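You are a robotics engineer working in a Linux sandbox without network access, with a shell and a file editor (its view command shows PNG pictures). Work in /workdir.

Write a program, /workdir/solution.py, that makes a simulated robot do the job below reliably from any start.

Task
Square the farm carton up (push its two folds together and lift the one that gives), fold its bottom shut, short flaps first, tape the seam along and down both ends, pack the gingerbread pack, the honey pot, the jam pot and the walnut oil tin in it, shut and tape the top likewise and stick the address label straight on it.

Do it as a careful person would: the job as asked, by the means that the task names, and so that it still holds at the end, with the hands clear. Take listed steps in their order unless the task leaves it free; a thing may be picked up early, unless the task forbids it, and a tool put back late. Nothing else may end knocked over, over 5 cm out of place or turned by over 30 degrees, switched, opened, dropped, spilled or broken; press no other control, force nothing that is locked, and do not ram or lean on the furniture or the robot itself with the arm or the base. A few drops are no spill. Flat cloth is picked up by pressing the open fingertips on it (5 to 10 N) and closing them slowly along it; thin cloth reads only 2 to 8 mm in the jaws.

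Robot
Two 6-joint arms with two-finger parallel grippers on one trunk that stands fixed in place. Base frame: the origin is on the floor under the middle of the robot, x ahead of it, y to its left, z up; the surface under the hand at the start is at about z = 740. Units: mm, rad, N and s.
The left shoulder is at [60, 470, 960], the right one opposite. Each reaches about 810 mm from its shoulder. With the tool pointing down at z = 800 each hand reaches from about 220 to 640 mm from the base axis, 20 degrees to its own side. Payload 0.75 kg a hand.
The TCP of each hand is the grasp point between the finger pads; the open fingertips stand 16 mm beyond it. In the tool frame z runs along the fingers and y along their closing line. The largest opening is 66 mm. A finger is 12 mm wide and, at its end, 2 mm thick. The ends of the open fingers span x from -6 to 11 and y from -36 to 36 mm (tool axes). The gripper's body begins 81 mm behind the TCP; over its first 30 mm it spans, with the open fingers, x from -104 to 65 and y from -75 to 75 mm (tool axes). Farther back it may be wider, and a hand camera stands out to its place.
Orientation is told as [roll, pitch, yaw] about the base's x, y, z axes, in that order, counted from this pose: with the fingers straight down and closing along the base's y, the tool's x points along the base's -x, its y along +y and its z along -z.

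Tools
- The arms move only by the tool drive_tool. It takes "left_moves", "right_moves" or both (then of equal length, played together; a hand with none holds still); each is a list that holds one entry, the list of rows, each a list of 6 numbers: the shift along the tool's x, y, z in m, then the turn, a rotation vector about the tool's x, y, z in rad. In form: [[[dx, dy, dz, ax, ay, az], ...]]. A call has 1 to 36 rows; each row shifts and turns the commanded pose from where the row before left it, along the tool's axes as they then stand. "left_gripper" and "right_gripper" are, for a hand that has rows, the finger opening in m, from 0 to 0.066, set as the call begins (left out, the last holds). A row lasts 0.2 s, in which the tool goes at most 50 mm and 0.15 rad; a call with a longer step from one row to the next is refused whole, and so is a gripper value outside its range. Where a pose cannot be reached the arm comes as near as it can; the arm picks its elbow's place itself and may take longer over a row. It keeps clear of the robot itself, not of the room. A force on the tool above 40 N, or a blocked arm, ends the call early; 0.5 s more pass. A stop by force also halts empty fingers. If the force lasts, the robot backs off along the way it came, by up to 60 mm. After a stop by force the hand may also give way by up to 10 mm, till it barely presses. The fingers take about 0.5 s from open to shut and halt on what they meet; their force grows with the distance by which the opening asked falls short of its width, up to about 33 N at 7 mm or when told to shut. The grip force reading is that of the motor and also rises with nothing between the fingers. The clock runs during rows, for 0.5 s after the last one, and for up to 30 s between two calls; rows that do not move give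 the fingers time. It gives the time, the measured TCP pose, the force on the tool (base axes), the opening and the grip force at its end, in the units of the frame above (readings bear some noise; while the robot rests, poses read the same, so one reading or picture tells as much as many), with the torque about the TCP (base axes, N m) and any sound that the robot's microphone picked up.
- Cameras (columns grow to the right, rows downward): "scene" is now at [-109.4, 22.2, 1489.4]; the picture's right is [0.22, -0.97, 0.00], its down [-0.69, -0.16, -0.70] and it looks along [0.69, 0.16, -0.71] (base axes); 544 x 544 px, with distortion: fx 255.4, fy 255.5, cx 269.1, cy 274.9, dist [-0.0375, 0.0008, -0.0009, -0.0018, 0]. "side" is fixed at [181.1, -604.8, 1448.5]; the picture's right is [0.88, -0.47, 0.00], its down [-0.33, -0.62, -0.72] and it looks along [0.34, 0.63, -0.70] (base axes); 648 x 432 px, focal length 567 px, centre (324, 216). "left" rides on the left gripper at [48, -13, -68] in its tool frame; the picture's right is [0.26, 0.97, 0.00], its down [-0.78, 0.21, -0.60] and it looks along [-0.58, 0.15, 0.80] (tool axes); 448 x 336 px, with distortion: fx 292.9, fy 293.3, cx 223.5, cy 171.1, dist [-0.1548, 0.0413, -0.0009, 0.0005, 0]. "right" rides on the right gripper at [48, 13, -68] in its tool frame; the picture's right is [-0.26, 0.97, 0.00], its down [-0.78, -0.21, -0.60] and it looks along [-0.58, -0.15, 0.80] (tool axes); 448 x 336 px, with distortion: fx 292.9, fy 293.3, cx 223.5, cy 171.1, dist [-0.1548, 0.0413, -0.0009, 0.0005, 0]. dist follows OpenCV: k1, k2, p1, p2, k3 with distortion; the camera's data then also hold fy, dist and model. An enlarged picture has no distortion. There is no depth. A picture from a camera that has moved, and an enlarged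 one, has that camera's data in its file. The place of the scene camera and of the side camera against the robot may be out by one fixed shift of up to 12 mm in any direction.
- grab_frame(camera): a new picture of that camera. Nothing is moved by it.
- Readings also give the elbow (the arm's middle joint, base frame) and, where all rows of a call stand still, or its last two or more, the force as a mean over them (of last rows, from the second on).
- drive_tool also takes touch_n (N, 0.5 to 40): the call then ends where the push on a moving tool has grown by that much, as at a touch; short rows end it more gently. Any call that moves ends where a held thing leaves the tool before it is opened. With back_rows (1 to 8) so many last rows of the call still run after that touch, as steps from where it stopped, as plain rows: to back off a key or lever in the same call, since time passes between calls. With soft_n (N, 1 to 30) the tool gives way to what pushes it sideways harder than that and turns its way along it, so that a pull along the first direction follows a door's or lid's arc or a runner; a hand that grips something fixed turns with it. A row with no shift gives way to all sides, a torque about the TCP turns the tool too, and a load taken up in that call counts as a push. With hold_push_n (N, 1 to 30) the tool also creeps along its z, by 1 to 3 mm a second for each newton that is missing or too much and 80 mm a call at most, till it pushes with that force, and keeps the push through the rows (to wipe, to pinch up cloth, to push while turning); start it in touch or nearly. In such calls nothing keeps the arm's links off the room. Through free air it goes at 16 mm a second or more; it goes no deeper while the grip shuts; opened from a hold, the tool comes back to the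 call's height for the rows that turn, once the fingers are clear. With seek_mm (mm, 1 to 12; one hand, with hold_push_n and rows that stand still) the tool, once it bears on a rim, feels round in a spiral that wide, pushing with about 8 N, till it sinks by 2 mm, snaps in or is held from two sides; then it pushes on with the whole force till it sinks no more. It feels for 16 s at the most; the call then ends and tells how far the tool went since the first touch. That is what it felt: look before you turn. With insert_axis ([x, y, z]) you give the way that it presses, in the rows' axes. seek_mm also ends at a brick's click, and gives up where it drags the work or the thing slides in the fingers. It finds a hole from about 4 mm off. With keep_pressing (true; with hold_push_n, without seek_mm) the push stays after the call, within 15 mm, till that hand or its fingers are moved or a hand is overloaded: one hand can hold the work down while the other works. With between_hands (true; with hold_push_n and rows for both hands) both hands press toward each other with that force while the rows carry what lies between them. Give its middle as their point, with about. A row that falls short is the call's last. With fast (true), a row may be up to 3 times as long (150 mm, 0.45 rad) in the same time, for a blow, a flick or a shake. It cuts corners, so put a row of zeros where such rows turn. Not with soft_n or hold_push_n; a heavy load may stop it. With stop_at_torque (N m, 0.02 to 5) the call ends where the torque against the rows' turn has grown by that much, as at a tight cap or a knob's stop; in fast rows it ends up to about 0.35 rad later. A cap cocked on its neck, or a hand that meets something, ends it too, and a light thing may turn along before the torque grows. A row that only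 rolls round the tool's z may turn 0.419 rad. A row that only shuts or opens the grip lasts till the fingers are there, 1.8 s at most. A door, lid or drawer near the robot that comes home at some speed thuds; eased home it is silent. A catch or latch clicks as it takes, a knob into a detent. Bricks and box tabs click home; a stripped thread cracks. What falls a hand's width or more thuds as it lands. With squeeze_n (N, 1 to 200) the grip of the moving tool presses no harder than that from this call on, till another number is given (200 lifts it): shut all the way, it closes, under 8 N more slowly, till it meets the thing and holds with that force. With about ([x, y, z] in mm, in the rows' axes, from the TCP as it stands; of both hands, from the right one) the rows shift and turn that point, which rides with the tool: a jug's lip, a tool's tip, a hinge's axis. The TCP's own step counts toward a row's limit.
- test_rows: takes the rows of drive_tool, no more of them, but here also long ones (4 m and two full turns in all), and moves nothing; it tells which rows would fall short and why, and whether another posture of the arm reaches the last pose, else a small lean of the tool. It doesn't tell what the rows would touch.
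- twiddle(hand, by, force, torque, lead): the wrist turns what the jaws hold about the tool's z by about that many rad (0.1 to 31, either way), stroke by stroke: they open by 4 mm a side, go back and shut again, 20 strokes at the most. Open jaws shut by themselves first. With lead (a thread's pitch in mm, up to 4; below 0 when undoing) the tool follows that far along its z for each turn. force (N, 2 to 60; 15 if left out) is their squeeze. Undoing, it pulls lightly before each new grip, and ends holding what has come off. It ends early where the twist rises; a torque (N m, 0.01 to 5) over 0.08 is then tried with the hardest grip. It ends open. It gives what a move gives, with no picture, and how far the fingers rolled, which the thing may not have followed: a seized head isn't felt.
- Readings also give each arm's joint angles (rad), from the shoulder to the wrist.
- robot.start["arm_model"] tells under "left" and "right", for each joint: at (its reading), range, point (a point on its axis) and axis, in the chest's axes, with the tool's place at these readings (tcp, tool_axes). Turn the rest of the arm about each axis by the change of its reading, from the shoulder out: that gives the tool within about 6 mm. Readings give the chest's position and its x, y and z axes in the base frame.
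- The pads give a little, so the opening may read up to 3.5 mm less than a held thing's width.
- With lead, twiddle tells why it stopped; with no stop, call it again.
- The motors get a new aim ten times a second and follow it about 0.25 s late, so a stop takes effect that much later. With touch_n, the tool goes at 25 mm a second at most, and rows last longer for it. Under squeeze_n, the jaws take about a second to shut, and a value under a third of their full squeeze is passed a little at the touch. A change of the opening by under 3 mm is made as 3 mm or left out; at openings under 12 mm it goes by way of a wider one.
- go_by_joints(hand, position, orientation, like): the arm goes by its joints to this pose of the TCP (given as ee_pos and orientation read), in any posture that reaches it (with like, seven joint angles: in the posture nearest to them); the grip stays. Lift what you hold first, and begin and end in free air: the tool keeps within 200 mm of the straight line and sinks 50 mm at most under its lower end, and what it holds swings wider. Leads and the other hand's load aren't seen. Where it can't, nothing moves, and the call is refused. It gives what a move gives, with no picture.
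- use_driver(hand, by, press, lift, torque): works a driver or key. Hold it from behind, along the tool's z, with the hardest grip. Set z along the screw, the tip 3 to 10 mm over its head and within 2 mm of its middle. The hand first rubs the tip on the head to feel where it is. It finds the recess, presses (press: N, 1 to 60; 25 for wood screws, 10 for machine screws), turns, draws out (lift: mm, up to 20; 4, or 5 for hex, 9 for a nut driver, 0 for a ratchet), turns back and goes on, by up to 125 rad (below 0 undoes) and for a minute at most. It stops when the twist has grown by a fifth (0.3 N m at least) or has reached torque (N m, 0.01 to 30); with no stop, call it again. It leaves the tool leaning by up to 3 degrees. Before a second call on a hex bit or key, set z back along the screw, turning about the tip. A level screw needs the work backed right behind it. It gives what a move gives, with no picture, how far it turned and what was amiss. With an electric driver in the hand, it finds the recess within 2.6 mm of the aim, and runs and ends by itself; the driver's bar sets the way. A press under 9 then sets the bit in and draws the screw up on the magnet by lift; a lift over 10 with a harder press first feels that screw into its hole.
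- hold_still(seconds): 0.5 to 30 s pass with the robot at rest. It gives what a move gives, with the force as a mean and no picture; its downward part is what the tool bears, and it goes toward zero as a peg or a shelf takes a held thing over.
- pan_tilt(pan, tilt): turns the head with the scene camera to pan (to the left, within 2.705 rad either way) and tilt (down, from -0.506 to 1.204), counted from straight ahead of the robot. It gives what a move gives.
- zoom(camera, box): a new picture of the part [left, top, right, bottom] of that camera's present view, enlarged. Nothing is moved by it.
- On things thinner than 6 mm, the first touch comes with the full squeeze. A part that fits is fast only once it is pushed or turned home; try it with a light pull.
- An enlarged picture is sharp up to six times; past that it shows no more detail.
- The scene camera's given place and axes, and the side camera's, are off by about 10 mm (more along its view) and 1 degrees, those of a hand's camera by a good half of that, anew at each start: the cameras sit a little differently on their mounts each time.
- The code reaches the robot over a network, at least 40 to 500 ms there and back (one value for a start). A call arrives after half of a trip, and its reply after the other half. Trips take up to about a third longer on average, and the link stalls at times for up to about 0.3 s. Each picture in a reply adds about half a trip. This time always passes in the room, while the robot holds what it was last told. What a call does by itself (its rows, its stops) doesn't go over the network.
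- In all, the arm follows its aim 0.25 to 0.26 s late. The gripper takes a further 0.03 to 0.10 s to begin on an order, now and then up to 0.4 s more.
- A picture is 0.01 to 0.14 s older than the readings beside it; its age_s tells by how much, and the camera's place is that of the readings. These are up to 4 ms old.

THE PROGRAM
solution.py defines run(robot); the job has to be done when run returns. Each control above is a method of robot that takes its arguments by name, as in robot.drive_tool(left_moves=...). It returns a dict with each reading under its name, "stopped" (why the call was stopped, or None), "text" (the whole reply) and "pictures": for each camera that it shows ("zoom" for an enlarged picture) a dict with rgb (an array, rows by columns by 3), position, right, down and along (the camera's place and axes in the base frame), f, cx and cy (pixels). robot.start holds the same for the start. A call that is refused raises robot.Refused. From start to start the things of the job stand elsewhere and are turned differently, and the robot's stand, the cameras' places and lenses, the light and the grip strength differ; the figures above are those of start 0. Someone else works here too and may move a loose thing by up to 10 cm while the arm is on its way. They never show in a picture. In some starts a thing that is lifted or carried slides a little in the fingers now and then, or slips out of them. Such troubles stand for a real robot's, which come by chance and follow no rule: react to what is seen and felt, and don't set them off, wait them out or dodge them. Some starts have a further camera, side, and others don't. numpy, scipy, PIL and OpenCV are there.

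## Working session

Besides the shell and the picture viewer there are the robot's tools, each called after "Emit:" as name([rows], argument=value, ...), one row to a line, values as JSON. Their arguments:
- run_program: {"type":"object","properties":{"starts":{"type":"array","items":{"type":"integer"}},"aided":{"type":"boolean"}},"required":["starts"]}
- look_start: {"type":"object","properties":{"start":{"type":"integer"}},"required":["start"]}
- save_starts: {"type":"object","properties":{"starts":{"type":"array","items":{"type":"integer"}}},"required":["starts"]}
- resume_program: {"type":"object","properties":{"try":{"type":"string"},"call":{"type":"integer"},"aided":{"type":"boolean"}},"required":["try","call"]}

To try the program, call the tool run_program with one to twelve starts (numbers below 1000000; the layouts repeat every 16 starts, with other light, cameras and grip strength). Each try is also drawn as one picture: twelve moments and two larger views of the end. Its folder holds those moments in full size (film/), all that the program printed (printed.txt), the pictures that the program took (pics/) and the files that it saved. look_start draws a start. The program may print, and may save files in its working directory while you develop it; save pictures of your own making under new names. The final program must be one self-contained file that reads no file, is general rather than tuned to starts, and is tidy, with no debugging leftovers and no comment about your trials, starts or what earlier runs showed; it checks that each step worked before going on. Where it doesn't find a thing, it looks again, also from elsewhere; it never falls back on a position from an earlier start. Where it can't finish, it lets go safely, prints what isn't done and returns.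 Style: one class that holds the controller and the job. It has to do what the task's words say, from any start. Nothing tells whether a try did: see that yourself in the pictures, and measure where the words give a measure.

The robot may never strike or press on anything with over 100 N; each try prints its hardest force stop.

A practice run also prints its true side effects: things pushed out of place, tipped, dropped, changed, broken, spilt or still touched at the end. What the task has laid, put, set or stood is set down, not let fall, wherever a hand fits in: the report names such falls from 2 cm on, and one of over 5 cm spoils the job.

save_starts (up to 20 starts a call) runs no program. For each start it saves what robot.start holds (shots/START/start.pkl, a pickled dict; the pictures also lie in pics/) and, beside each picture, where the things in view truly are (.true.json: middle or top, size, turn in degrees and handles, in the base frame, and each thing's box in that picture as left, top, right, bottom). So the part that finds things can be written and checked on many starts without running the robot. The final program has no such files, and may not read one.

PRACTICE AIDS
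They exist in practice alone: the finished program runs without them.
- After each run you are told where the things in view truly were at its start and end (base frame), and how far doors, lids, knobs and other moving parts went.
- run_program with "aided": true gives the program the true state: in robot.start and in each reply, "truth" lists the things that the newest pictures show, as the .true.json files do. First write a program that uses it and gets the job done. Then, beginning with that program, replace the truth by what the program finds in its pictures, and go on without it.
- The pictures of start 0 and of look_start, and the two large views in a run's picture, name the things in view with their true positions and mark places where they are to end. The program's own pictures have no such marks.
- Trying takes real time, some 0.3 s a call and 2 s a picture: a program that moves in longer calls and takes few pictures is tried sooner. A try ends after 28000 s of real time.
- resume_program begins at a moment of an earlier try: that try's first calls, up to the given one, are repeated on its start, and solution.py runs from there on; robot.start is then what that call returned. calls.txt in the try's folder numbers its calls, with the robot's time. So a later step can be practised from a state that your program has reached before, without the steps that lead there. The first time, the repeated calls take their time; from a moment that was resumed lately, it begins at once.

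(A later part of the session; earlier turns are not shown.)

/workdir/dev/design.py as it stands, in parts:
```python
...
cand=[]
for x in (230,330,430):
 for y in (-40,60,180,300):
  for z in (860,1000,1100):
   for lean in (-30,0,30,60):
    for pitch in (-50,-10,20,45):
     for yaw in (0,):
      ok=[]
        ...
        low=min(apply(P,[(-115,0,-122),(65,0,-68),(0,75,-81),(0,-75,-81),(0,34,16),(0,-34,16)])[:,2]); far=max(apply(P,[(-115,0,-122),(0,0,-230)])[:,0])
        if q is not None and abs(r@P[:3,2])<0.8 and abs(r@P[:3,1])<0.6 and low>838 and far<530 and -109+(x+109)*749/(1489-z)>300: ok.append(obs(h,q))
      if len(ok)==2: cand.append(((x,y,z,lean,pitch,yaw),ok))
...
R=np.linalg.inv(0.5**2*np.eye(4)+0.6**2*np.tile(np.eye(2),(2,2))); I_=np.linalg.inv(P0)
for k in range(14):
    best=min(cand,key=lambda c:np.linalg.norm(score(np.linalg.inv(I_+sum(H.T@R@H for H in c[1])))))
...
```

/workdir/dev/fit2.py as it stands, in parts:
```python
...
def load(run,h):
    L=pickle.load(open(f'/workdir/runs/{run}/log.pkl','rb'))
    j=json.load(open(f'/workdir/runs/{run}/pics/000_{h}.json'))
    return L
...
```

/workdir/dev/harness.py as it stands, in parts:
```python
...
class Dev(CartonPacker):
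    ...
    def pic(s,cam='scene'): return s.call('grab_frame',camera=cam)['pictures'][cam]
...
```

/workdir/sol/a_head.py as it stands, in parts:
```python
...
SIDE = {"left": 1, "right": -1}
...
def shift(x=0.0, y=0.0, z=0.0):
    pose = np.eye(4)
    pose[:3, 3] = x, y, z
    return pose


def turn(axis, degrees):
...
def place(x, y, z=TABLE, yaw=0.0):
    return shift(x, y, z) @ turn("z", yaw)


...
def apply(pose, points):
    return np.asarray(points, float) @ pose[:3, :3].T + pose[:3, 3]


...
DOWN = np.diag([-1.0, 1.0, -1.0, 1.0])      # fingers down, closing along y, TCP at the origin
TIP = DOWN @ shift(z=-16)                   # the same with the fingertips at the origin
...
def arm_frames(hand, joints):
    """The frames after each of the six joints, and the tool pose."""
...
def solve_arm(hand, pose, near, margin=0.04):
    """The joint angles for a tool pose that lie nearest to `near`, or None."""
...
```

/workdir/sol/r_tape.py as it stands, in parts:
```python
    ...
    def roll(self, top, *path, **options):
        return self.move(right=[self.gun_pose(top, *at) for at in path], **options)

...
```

View /workdir/tmp/m.png

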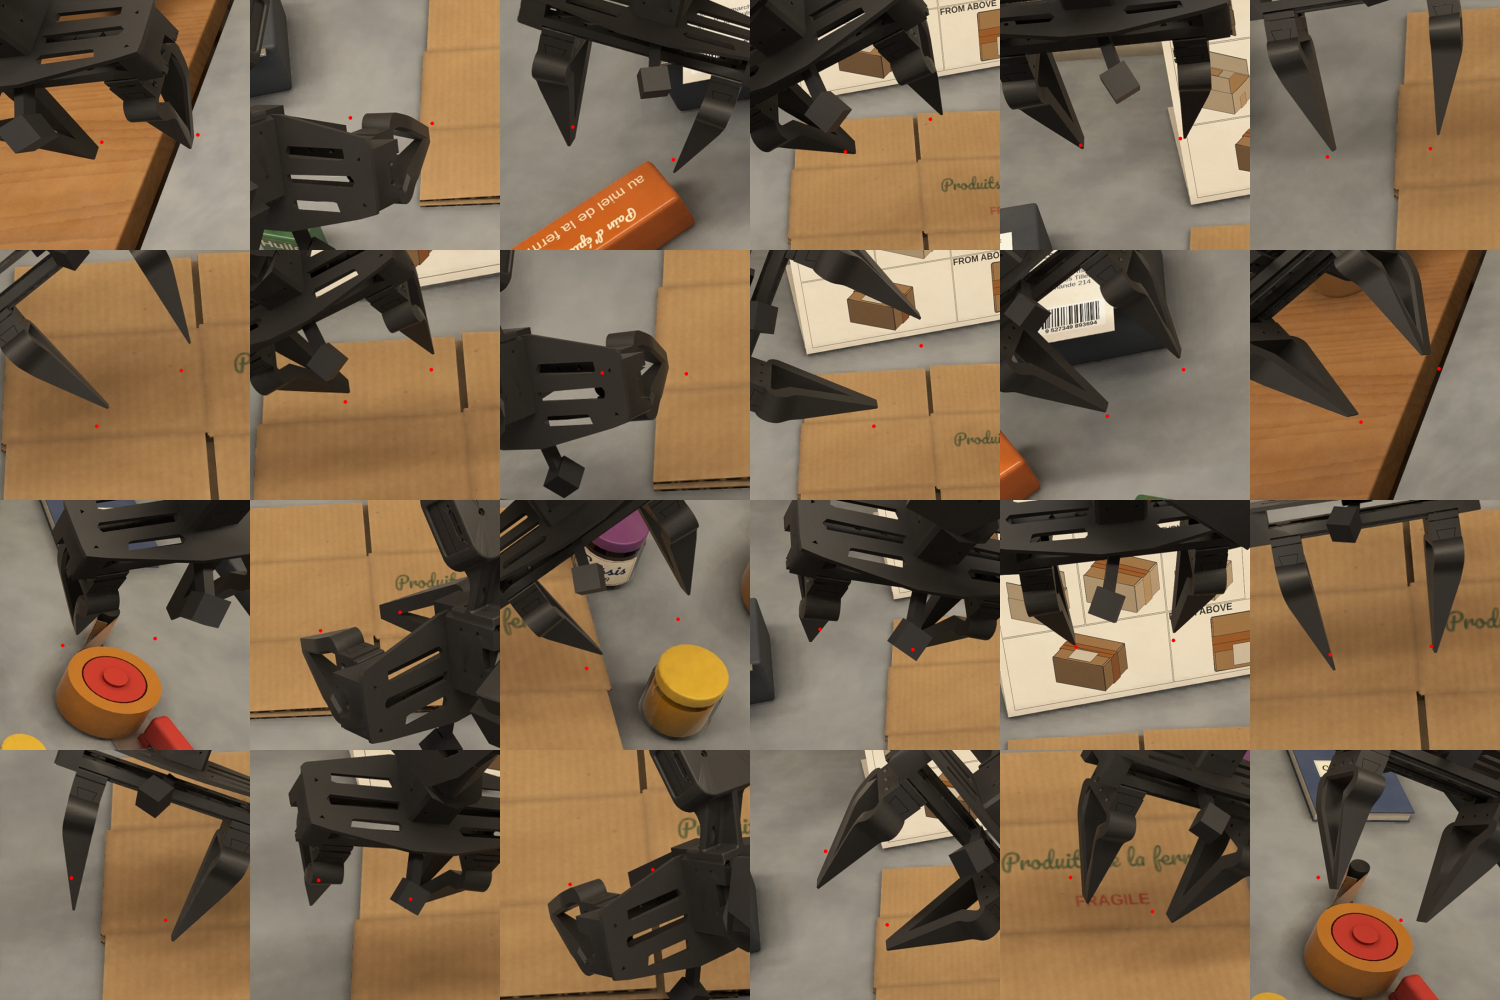

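```bash
cd /workdir && cat > sol/b_see.py <<'E'


def project(picture, points):
    local = (np.asarray(points, float) - picture["pose"][:3, 3]) @ picture["pose"][:3, :3]
    return local[..., :2] / local[..., 2:] * picture["f"] + (picture["cx"], picture["cy"])


def on_level(picture, pixels, z):
    """Where the rays through these pixels meet the height z."""
    flat = (np.asarray(pixels, float) - (picture["cx"], picture["cy"])) / picture["f"]
    rays = np.concatenate([flat, np.ones_like(flat[..., :1])], -1) @ picture["pose"][:3, :3].T
    eye = picture["pose"][:3, 3]
    return eye + rays * (z - eye[2]) / rays[..., 2:]


def sample(image, pixels):
    pixels = np.asarray(pixels, np.float32)
    flat = pixels.reshape(len(pixels), -1, 2)
    return cv2.remap(image, flat, None, cv2.INTER_LINEAR, borderValue=np.nan).reshape(pixels.shape[:-1])


def ramp(values, low, high):
    return np.clip((values - low) / (high - low), 0, 1).astype(np.float32)


def prism(lower, upper):
    """The side faces between two rings of points."""
    lower, upper = np.asarray(lower, float), np.asarray(upper, float)
    return np.stack([lower, np.roll(lower, -1, 0), np.roll(upper, -1, 0), upper], 1)


def rectangle(x0, x1, y0, y1, z):
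    return np.array([(x0, y0, z), (x1, y0, z), (x1, y1, z), (x0, y1, z)], float)


def paint(picture, faces):
    """Where these faces (n x 4 x 3) cover the picture."""
    mask = np.zeros(picture["rgb"].shape[:2], np.uint8)
    for face in project(picture, faces):
        cv2.fillPoly(mask, [np.round(face * 16).astype(np.int32)], 1, shift=4)
    return mask.astype(np.float32)


def outline(picture, faces, spacing=5.0):
    """Points on the faces' outline in the picture: (corner, next corner, share between them), and the way out."""
    corners = project(picture, faces).reshape(-1, 2)
    first = np.arange(len(corners))
    second = first - first % 4 + (first + 1) % 4
    counts = (np.linalg.norm(corners[second] - corners, axis=1) / spacing).astype(int)
    first, second = np.repeat(first, counts), np.repeat(second, counts)
    share = np.concatenate([(np.arange(count) + 0.5) / count for count in counts])[:, None]
    along = corners[second] - corners[first]
    pixels = corners[first] + share * along
    normal = along[:, ::-1] * (1, -1) / np.linalg.norm(along, axis=1, keepdims=True)
    mask = paint(picture, faces)
    way = sample(mask, pixels - 1.6 * normal) - sample(mask, pixels + 1.6 * normal)
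    keep = np.abs(way) > 0.7
    return first[keep], second[keep], share[keep], (normal * np.sign(way)[:, None])[keep]


def between(faces, first, second, share):
    corners = faces.reshape(-1, 3)
    return corners[first] + share * (corners[second] - corners[first])


def find_edges(inside, pixels, normals, reach):
    """How far along each normal `inside` drops from 1 to 0, nearest first; nan where it doesn't."""
    steps = np.arange(-reach - 3, reach + 4)
    profile = sample(inside, pixels[:, None] + steps[:, None] * normals[:, None])
    window = np.lib.stride_tricks.sliding_window_view(profile, 7, axis=1)
    drop = np.nan_to_num(window[..., :2].mean(-1) - window[..., 5:].mean(-1))
    good = (drop > 0.6) & (window[..., 3] >= 0.5) & (window[..., 4] < 0.5)
    best = np.argmin(np.where(good, np.abs(steps[3:-3] + 0.5), np.inf), axis=1)
    rows = np.arange(len(pixels))
    before, after = window[rows, best, 3], window[rows, best, 4]
    offset = steps[3:-3][best] + (before - 0.5) / np.maximum(before - after, 1e-3)
    return np.where(good[rows, best], offset, np.nan)


def best_shift(inside, pixels, normals, reach):
    """The shift in the picture that lays the outline best on the edges, and the share of it that then fits."""
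    size = np.array(inside.shape[::-1])
    padded = np.pad(inside, reach + 8, constant_values=np.nan)
    score = np.zeros((2 * reach + 1, 2 * reach + 1), np.float32)
    for pixel, normal in zip(np.clip(pixels, 0, size - 1), normals):
        (u, v), (s, t) = (np.round(pixel + way * normal).astype(int) + 8 for way in (-2.5, 2.5))
        score += np.nan_to_num(padded[v:v + len(score), u:u + len(score)] - padded[t:t + len(score), s:s + len(score)])
    _, best, _, where = cv2.minMaxLoc(score)
    return np.array(where, float) - reach, best / max(1, len(pixels))
E
cat > dev/calfit.py <<'E'
import pickle,glob,numpy as np,cv2,sys
exec(open('/workdir/sol/a_head.py').read()+open('/workdir/sol/b_see.py').read()); np.set_printoptions(precision=2,suppress=True,linewidth=200)
def conv(z):
    p=np.eye(4); p[:3]=np.c_[z['right'],z['down'],z['along'],z['position']]; u,_,v=np.linalg.svd(p[:3,:3]); p[:3,:3]=u@v
    return dict(z,pose=p)
def finger(s,w,sh):
    x0,x1,i0,o0,X0,X1,i1,o1,zt=sh
    return prism(rectangle(x0,x1,s*(w/2+i0),s*(w/2+o0),zt),rectangle(X0,X1,s*(w/2+i1),s*(w/2+o1),-14))
def fingers(w,sh): return np.concatenate([finger(s,w,sh) for s in (1,-1)])
def dark(pic):
    v=cv2.GaussianBlur(pic['rgb'].max(2).astype(np.float32),(0,0),0.8); return 1-ramp(v,65,105)
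SH=np.array([-3,3,0,2,-10,10,1,12,16.])
def matches(pic,pose,w,sh,off=None):
    F=fingers(w,sh); a,b,t,n=outline(pic,apply(pose,F),4); P=between(F,a,b,t); k=P[:,2]>-12; a,b,t,n,P=a[k],b[k],t[k],n[k],P[k]
    px=project(pic,apply(pose,P)); D=dark(pic)
    if off is None: off,sc=best_shift(D,px,n,90)
    else: sc=1
    e=find_edges(D,px+off,n,5); k=np.isfinite(e)
    return (a[k],b[k],t[k]),n[k],(px+off+e[:,None]*n)[k],sc,off,k.mean()
def model(p,h,q):
    o=9*(h=='right'); return shift(*p[o+6:o+9])@arm_frames(h,q+np.radians(p[o:o+6]))[1]
def cam(p,pic):
    P=pic['pose'].copy(); P[:3,3]+=p[18:21]; P[:3,:3]=Rotation.from_rotvec(np.radians(p[21:24])).as_matrix()@P[:3,:3]; return dict(pic,pose=P)
L=np.zeros((9,9)); L[np.diag_indices(9)]=[.25,.4,.4,4,1.2,.8,3.5,3.5,1]; L[0,3]=-1.28
LL=np.zeros((24,24)); LL[:9,:9]=LL[9:18,9:18]=L; LL[18:,18:]=np.diag([7,7,8,.7,.7,.7])
def run(name,sh,fitshape=False,show=False):
    full,out=pickle.load(open(f'/workdir/runs/{name}/cal.pkl','rb')); out=[(h,q,P,w,conv(z)) for h,q,P,w,z in out]
    x=np.zeros(24); T=[]
    for it in range(3):
        p=LL@x; M=[]
        for i,(h,q,P,w,z) in enumerate(out):
            m=matches(cam(p,z),model(p,h,q),w,sh,None if it<2 else np.zeros(2))
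            if it==1: print(i,round(m[3],2),m[4],round(m[5],2),end=' | ')
            if m[3]>0.5 and m[5]>0.45 and (it<1 or np.abs(m[4]).max()<12): M.append((h,q,w,z,m,i))
        def parts(y):
            p=LL@y[:24]; s=sh+y[24:]*fitshape
            return [np.sum((project(cam(p,z),apply(model(p,h,q),between(fingers(w,s),*m[0])))-m[2])*m[1],1) for h,q,w,z,m,i in M]
        def res(y): return np.r_[np.concatenate([r/1.5/np.sqrt(len(r)/8) for r in parts(y)]),y[:24]*0.5,y[24:]/5]
        r=least_squares(res,np.r_[x,np.zeros(9)],loss='soft_l1',f_scale=1); x=r.x[:24]; R=parts(r.x)
        if fitshape: sh=sh+r.x[24:]
    p=LL@x; print('\n',name,len(M),'rms px',np.array([np.sqrt((e**2).mean()) for e in R]),'\n L',p[:9],'\n R',p[9:18],'\n C',p[18:],'\n shape',sh)
    if show:
        for h,q,P,w,z in out:
            im=z['rgb'].copy(); c=cam(p,z); F=project(c,apply(model(p,h,q),fingers(w,sh)))
            for f in F: cv2.polylines(im,[np.round(f*16).astype(np.int32)],True,(255,0,0),1,cv2.LINE_AA,4)
            T.append(cv2.resize(im,(250,250),interpolation=cv2.INTER_AREA))
        cv2.imwrite('/workdir/tmp/m.png',np.vstack([np.hstack(T[i:i+6]) for i in range(0,len(T),6)])[...,::-1])
    return sh,p
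if __name__=='__main__':
    sh=SH
    for s in (5,9,15,5): sh,p=run(f'079_start{s}',sh,True,s==5)
E
time python3 dev/calfit.py
```

```text
0 0.81 [-3.  2.] 0.86 | 1 0.62 [-9.  3.] 0.67 | 2 1.0 [-1.  1.] 0.99 | 3 0.85 [1. 0.] 0.86 | 4 0.99 [0. 1.] 1.0 | 5 0.98 [0. 2.] 0.99 | 6 0.92 [-4. -2.] 0.98 | 7 0.84 [-6. -9.] 0.84 | 8 0.38 [-57. -45.] 0.4 | 9 0.82 [-8.  1.] 0.77 | 10 0.73 [-5. -2.] 0.7 | 11 0.95 [1. 1.] 0.94 | 12 0.52 [ -8. -34.] 0.61 | 13 0.75 [-50.  -6.] 0.8 | 14 0.46 [-20. -41.] 0.64 | 15 0.37 [  9. -15.] 0.38 | 16 0.57 [ -9. -11.] 0.82 | 17 0.57 [-7. 28.] 0.86 | 18 0.55 [ 7. 51.] 0.81 | 19 0.31 [-24.   1.] 0.45 | 20 0.43 [-57.  13.] 0.47 | 21 0.46 [45. 45.] 0.45 | 22 0.41 [ 8. 22.] 0.67 | 23 0.52 [ 1. 34.] 0.68 | 
 079_start5 19 rms px [1.53 0.81 0.59 1.79 1.92 0.65 0.45 1.06 1.03 1.37 1.9  0.51 2.12 1.78 1.27 0.67 1.21 0.8  0.82] 
 L [-0.95 -0.16  0.4   3.07 -2.07 -0.69 -1.65 -0.2   3.75] 
 R [ 1.95  0.1  -0.22 -5.97 -0.42 -0.77 -0.54  0.67 -2.71] 
 C [ 10.83  -1.89 -12.81   0.6    0.28  -0.55] 
 shape [ -1.48   8.81   0.04   1.18 -12.37  13.83   3.09  15.16  15.94]
0 0.73 [ 0. -1.] 0.78 | 1 0.35 [-50. -17.] 0.47 | 2 0.69 [1. 1.] 0.77 | 3 0.8 [0. 0.] 0.8 | 4 0.61 [0. 0.] 0.53 | 5 0.49 [ 1. -2.] 0.19 | 6 0.6 [-2. -1.] 0.91 | 7 0.72 [0. 1.] 0.71 | 8 0.36 [-15.   3.] 0.37 | 9 0.52 [-9. -2.] 0.52 | 10 0.53 [-6.  0.] 0.58 | 11 0.43 [ 0. -2.] 0.49 | 12 0.93 [1. 0.] 1.0 | 13 0.55 [ 1. -1.] 0.53 | 14 1.0 [1. 1.] 1.0 | 15 0.85 [-2.  3.] 0.85 | 16 0.97 [0. 1.] 0.99 | 17 0.69 [-3.  0.] 0.86 | 18 0.7 [-2. -1.] 0.76 | 19 0.81 [0. 0.] 0.83 | 20 0.31 [ 32. -47.] 0.37 | 21 0.62 [-1.  1.] 0.73 | 22 0.9 [0. 2.] 0.99 | 23 0.69 [ 2. -2.] 0.74 | 
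 079_start9 20 rms px [1.12 0.83 1.5  1.42 0.94 0.54 1.57 1.47 0.98 1.29 0.6  1.25 1.32 1.03 0.79 0.72 1.12 0.62 0.54 1.1 ] 
 L [-0.76 -0.07 -0.15  2.26  0.65  3.08  1.39  1.51  1.05] 
 R [-1.25 -0.42  0.41  4.11 -0.59 -3.68 -0.39 -4.55 -1.02] 
 C [-4.09 12.52 -1.2   0.5  -0.81  0.03] 
 shape [ -1.23   9.12   0.57   0.79 -12.16  14.8    3.55  14.22  15.62]
0 0.67 [-5.  0.] 0.7 | 1 0.54 [ 5. -1.] 0.64 | 2 0.94 [ 2. -5.] 0.98 | 3 0.71 [2. 1.] 0.79 | 4 0.94 [0. 0.] 0.97 | 5 0.67 [0. 0.] 0.62 | 6 0.94 [ 0. -1.] 0.95 | 7 0.72 [-2. -4.] 0.8 | 8 0.39 [ 8. -9.] 0.43 | 9 0.91 [-2. -1.] 0.98 | 10 0.59 [-5. -7.] 0.69 | 11 0.78 [-11.  -4.] 0.77 | 12 0.63 [-1.  2.] 0.8 | 13 0.61 [0. 1.] 0.65 | 14 0.51 [-16.   3.] 0.62 | 15 0.48 [-2. 25.] 0.59 | 16 0.5 [ 1. 23.] 0.63 | 17 0.71 [ 8. 13.] 0.83 | 18 0.58 [1. 0.] 0.82 | 19 0.45 [-6. 35.] 0.5 | 20 0.36 [-21.  11.] 0.48 | 21 0.34 [  4. -13.] 0.46 | 22 0.47 [-10. -22.] 0.62 | 23 0.47 [ 18. -54.] 0.56 | 
 079_start15 14 rms px [0.73 1.03 0.7  0.42 0.74 1.13 0.77 1.5  1.18 0.98 0.63 1.39 1.08 1.88] 
 L [-0.13  0.2   0.09 -0.33  0.77 -1.2  -1.54 -1.86  1.74] 
 R [-0.79 -1.87  2.18  0.79 -0.4   0.17 -1.31  6.13 -1.31] 
 C [ 18.52 -18.94 -27.74  -0.52   0.82   0.88] 
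 shape [ -1.22   8.99   0.     1.22 -12.39  15.01   3.03  14.91  16.46]
0 0.8 [0. 1.] 0.87 | 1 0.54 [-1.  0.] 0.57 | 2 0.99 [-4. -1.] 1.0 | 3 0.88 [0. 1.] 0.88 | 4 0.99 [-1.  2.] 1.0 | 5 0.97 [ 0. -3.] 1.0 | 6 0.95 [-2. -1.] 1.0 | 7 0.85 [-1.  1.] 0.85 | 8 0.36 [ -2. -31.] 0.42 | 9 0.8 [-5.  4.] 0.78 | 10 0.71 [-2.  8.] 0.69 | 11 0.95 [-6. -5.] 0.95 | 12 0.65 [ 1. -3.] 0.74 | 13 0.68 [-4.  0.] 0.83 | 14 0.73 [ 23. -15.] 0.97 | 15 0.35 [40. -2.] 0.33 | 16 0.56 [-9.  9.] 0.71 | 17 0.91 [10. -6.] 0.97 | 18 0.92 [12.  5.] 0.99 | 19 0.39 [13.  8.] 0.41 | 20 0.61 [12.  1.] 0.68 | 21 0.71 [-7. 16.] 1.0 | 22 0.89 [17. -3.] 0.98 | 23 0.71 [  7. -10.] 0.96 | 
 079_start5 22 rms px [1.56 0.82 0.62 1.81 1.91 0.6  0.41 0.95 1.16 1.41 1.92 1.73 0.89 0.54 2.12 1.59 0.93 0.62 0.74 1.03 0.64 1.  ] 
 L [-1.   -0.16  0.41  3.07 -2.07 -0.73 -2.09 -0.57  4.36] 
 R [ 1.87  0.06 -0.15 -5.99 -0.34 -1.2  -0.13  1.17 -3.02] 
 C [ 10.8   -2.38 -12.13   0.6    0.29  -0.5 ] 
 shape [ -1.45   8.69   0.03   1.29 -12.28  13.97   3.15  15.09  15.97]
real	0m16.878s
user	0m24.242s
sys	0m0.239s
```

```bash
cd /workdir && python3 - <<'E'
import pickle,numpy as np,cv2
T=[]
for s in (9,15):
    full,out=pickle.load(open(f'runs/079_start{s}/cal.pkl','rb'))
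    for i in (5,6,9,11,17,20):
        z=out[i][4]['rgb']; T.append(cv2.resize(z,(250,250),interpolation=cv2.INTER_AREA))
    for i in (5,6,9,11,17,20):
        z=out[i][4]['rgb'].astype(np.float32); v=z.max(2); c=v-z.min(2)
        m=np.stack([np.clip(v*2,0,255),np.clip(c*6,0,255),np.clip(c*6,0,255)],-1).astype(np.uint8)
        T.append(cv2.resize(m,(250,250),interpolation=cv2.INTER_AREA))
    print(s,np.median(full['rgb'].reshape(-1,3),0))
cv2.imwrite('tmp/m.png',np.vstack([np.hstack(T[i:i+6]) for i in range(0,24,6)])[...,::-1])
E
```

```text
9 [163. 137. 105.]
15 [121.  98.  69.]
```

View /workdir/tmp/m.png

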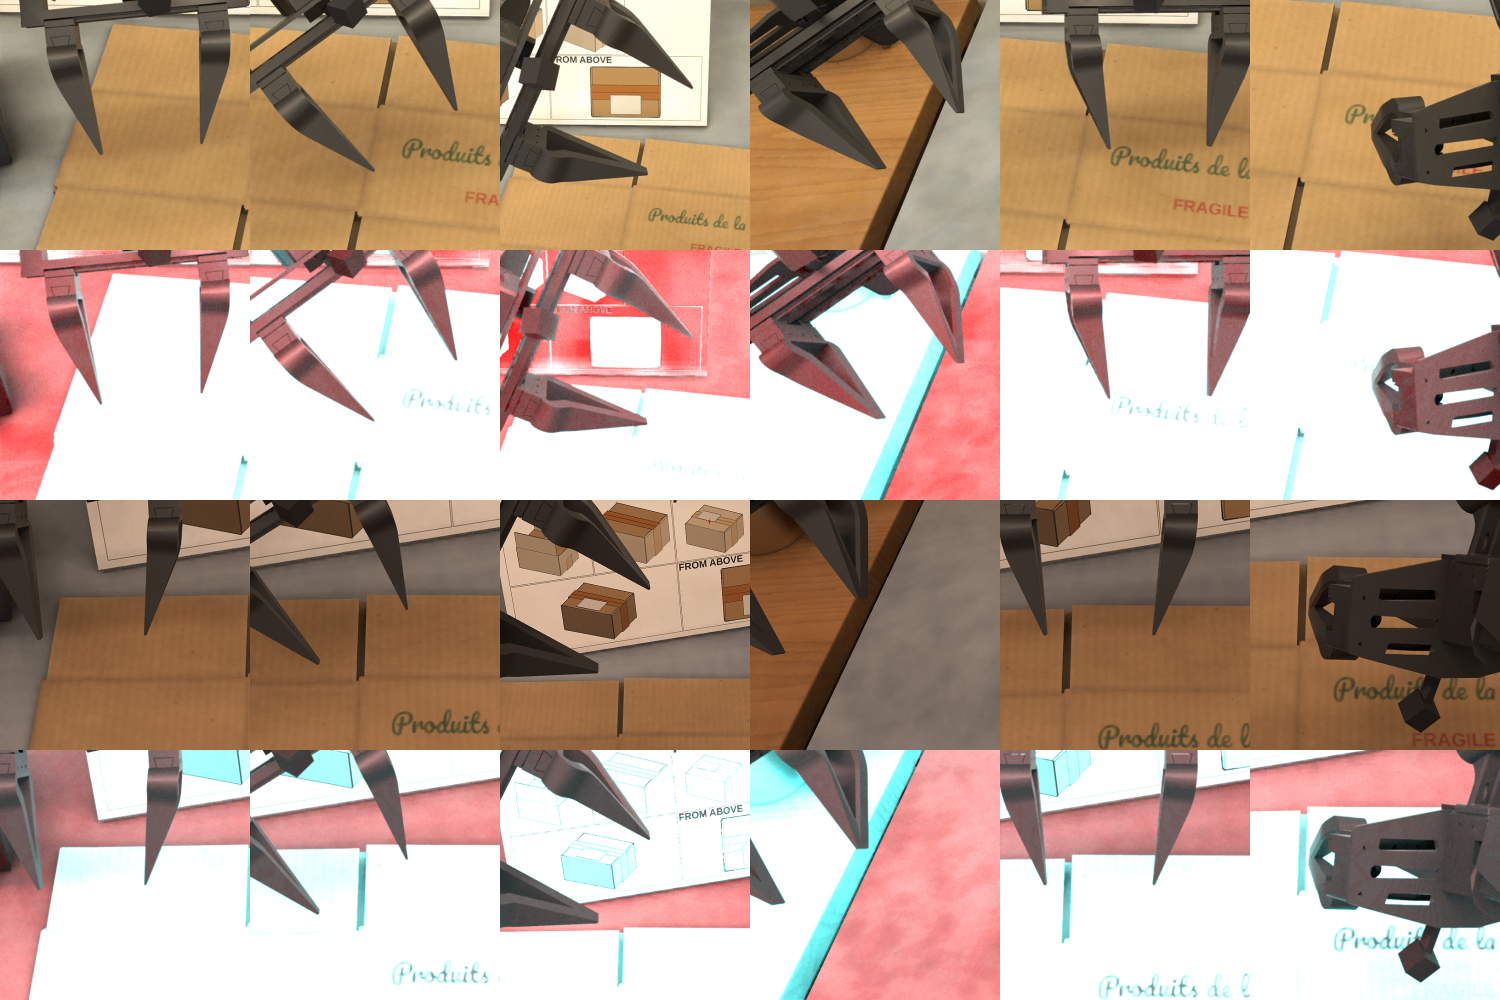

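```bash
cd /workdir
sed -e 's/for pitch in (-50,-10,20,45):/for pitch in (-20,0,20,45):/' -e 's/for yaw in (0,):/for yaw in (-50,0,50):/' -e 's/abs(r@P\[:3,2\])<0.8/r@P[:3,2]<0.6/' -e 's/for x in (230,330,430)/for x in (250,340,430)/' -e 's/for y in (-40,60,180,300)/for y in (-60,40,150,260)/' -e 's/(860,1000,1100)/(870,1000,1100)/' -e 's/np.diag(\[7,7,8,.7,.7,.7\])/np.diag([9,9,12,.8,.8,.8])/' -e 's/range(14)/range(12)/' dev/design.py > tmp/design.py && time python3 tmp/design.py
```

```text
296 prior [21.  17.   6.4]
(250, 150, 870, 30, 20, 0) [3.9 3.3 4. ]
(250, 40, 1100, 30, 0, -50) [2.5 2.1 2.4]
(340, 260, 870, -30, 45, -50) [1.8 1.4 2. ]
(250, -60, 870, 60, -20, -50) [1.5 1.  1.7]
(430, 260, 1100, 60, 20, -50) [1.3 0.9 1.5]
(430, -60, 870, 60, 0, -50) [1.2 0.8 1.3]
(250, -60, 1100, 30, 45, 0) [1.1 0.7 1.2]
(250, 150, 1100, 60, -20, -50) [1.1 0.7 1.1]
(250, 260, 870, 0, 20, -50) [1.  0.6 1.1]
(250, 150, 870, 60, -20, -50) [1.  0.6 1.1]
(250, -60, 1100, 60, -20, -50) [0.9 0.6 1.1]
(430, -60, 870, 60, -20, -50) [0.9 0.6 1. ]
[0.2 0.1 0.1 0.1 0.1 0.3 2.7 2.4 0.9 0.2 0.1 0.1 0.1 0.1 0.3 2.7 2.4 0.9 2.6 2.6 1.  0.1 0.1 0.2]
real	0m4.797s
user	0m4.752s
sys	0m0.103s
```

```bash
cd /workdir && cat > tmp/t2.py <<'E'
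import numpy as np,itertools
exec(open('/workdir/sol/a_head.py').read()); np.set_printoptions(precision=2,suppress=True,linewidth=200)
PS=[(250,150,870,30,20,0),(250,40,1100,30,0,-50),(340,260,870,-30,45,-50),(250,-60,870,60,-20,-50),(430,260,1100,60,20,-50),(430,-60,870,60,0,-50),(250,-60,1100,30,45,0),(250,150,1100,60,-20,-50),(250,260,870,0,20,-50),(250,150,870,60,-20,-50)]
def pose(s,x,y,z,lean,pitch,yaw): return place(x,s*y,z)@turn('y',pitch)@turn('x',-s*lean)@turn('z',-s*yaw)@TIP
B=[(-115,0,-122),(-102,0,-95),(65,0,-68),(0,75,-81),(0,-75,-81),(0,34,16),(0,-34,16),(30,0,-230),(-30,0,-230)]
Q={h:[solve_arm(h,P,np.array([.8,0,2,0,1,.8]),0.15) for P in [place(330,s*330,1050)@DOWN]+[pose(s,*p) for p in PS]] for h,s in SIDE.items()}
for p,q in zip([0]+PS,Q['left']): print(p,q)
n=len(PS)+1; C=np.zeros((n,n))
for i in range(n):
  for j in range(n):
    bad=0
    for h in SIDE:
      for t in np.linspace(0,1,11):
        P=apply(arm_frames(h,Q[h][i]+t*(Q[h][j]-Q[h][i]))[1],B)
        bad|=P[:,2].min()<842 or P[:,0].max()>530
    C[i,j]=np.abs(Q['left'][i]-Q['left'][j]).max()+100*bad
best=None
import random
o=list(range(1,n)); cost=lambda o:sum(C[a,b] for a,b in zip([0]+o,o+[0]))
for k in range(200):
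    random.shuffle(o); imp=True
    while imp:
        imp=False
        for i in range(n-1):
            for j in range(i+2,n):
                o2=o[:i]+o[i:j][::-1]+o[j:]
                if cost(o2)<cost(o)-1e-9: o=o2; imp=True
    if best is None or cost(o)<cost(best): best=list(o)
print(cost(best),[PS[i-1] for i in best],[round(C[a,b],1) for a,b in zip([0]+best,best+[0])])
E
python3 tmp/t2.py; python3 - <<'E'
import pickle,numpy as np,cv2,glob
T=[]
for s in range(16):
    st=pickle.load(open(f'/workdir/shots/{s}/start.pkl','rb')); p=st['pictures']['scene']
    T.append(cv2.resize(p['rgb'][60:440],(375,262),interpolation=cv2.INTER_AREA))
cv2.imwrite('/workdir/tmp/m.png',np.vstack([np.hstack(T[i:i+4]) for i in range(0,16,4)])[...,::-1])
E
```

```text
0 [ 0.48 -0.18  1.81 -0.    1.52  0.48]
(250, 150, 870, 30, 20, 0) [0.7  0.16 2.14 0.81 0.91 0.25]
(250, 40, 1100, 30, 0, -50) [1.04 0.05 1.42 0.27 1.22 1.88]
(340, 260, 870, -30, 45, -50) [ 0.66  0.77  1.26 -0.02  2.03  1.31]
(250, -60, 870, 60, -20, -50) [ 1.15  0.46  2.   -0.49 -0.43  2.39]
(430, 260, 1100, 60, 20, -50) [0.06 0.17 1.54 1.07 1.62 1.08]
(430, -60, 870, 60, 0, -50) [0.75 0.76 1.37 1.39 0.7  0.61]
(250, -60, 1100, 30, 45, 0) [0.92 0.73 0.55 0.93 1.73 1.36]
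(250, 150, 1100, 60, -20, -50) [ 0.72 -0.5   2.24  1.    0.7   0.82]
(250, 260, 870, 0, 20, -50) [0.67 0.12 2.08 0.23 1.22 1.44]
(250, 150, 870, 60, -20, -50) [ 0.72  0.12  2.65  2.3   0.81 -0.78]
12.208180116859493 [(250, 150, 870, 30, 20, 0), (430, -60, 870, 60, 0, -50), (250, 150, 870, 60, -20, -50), (250, 150, 1100, 60, -20, -50), (250, -60, 870, 60, -20, -50), (250, 40, 1100, 30, 0, -50), (250, 260, 870, 0, 20, -50), (430, 260, 1100, 60, 20, -50), (250, -60, 1100, 30, 45, 0), (340, 260, 870, -30, 45, -50)] [np.float64(0.8), np.float64(0.8), np.float64(1.4), np.float64(1.6), np.float64(1.6), np.float64(1.7), np.float64(0.7), np.float64(0.8), np.float64(1.0), np.float64(1.0), np.float64(0.9)]
```

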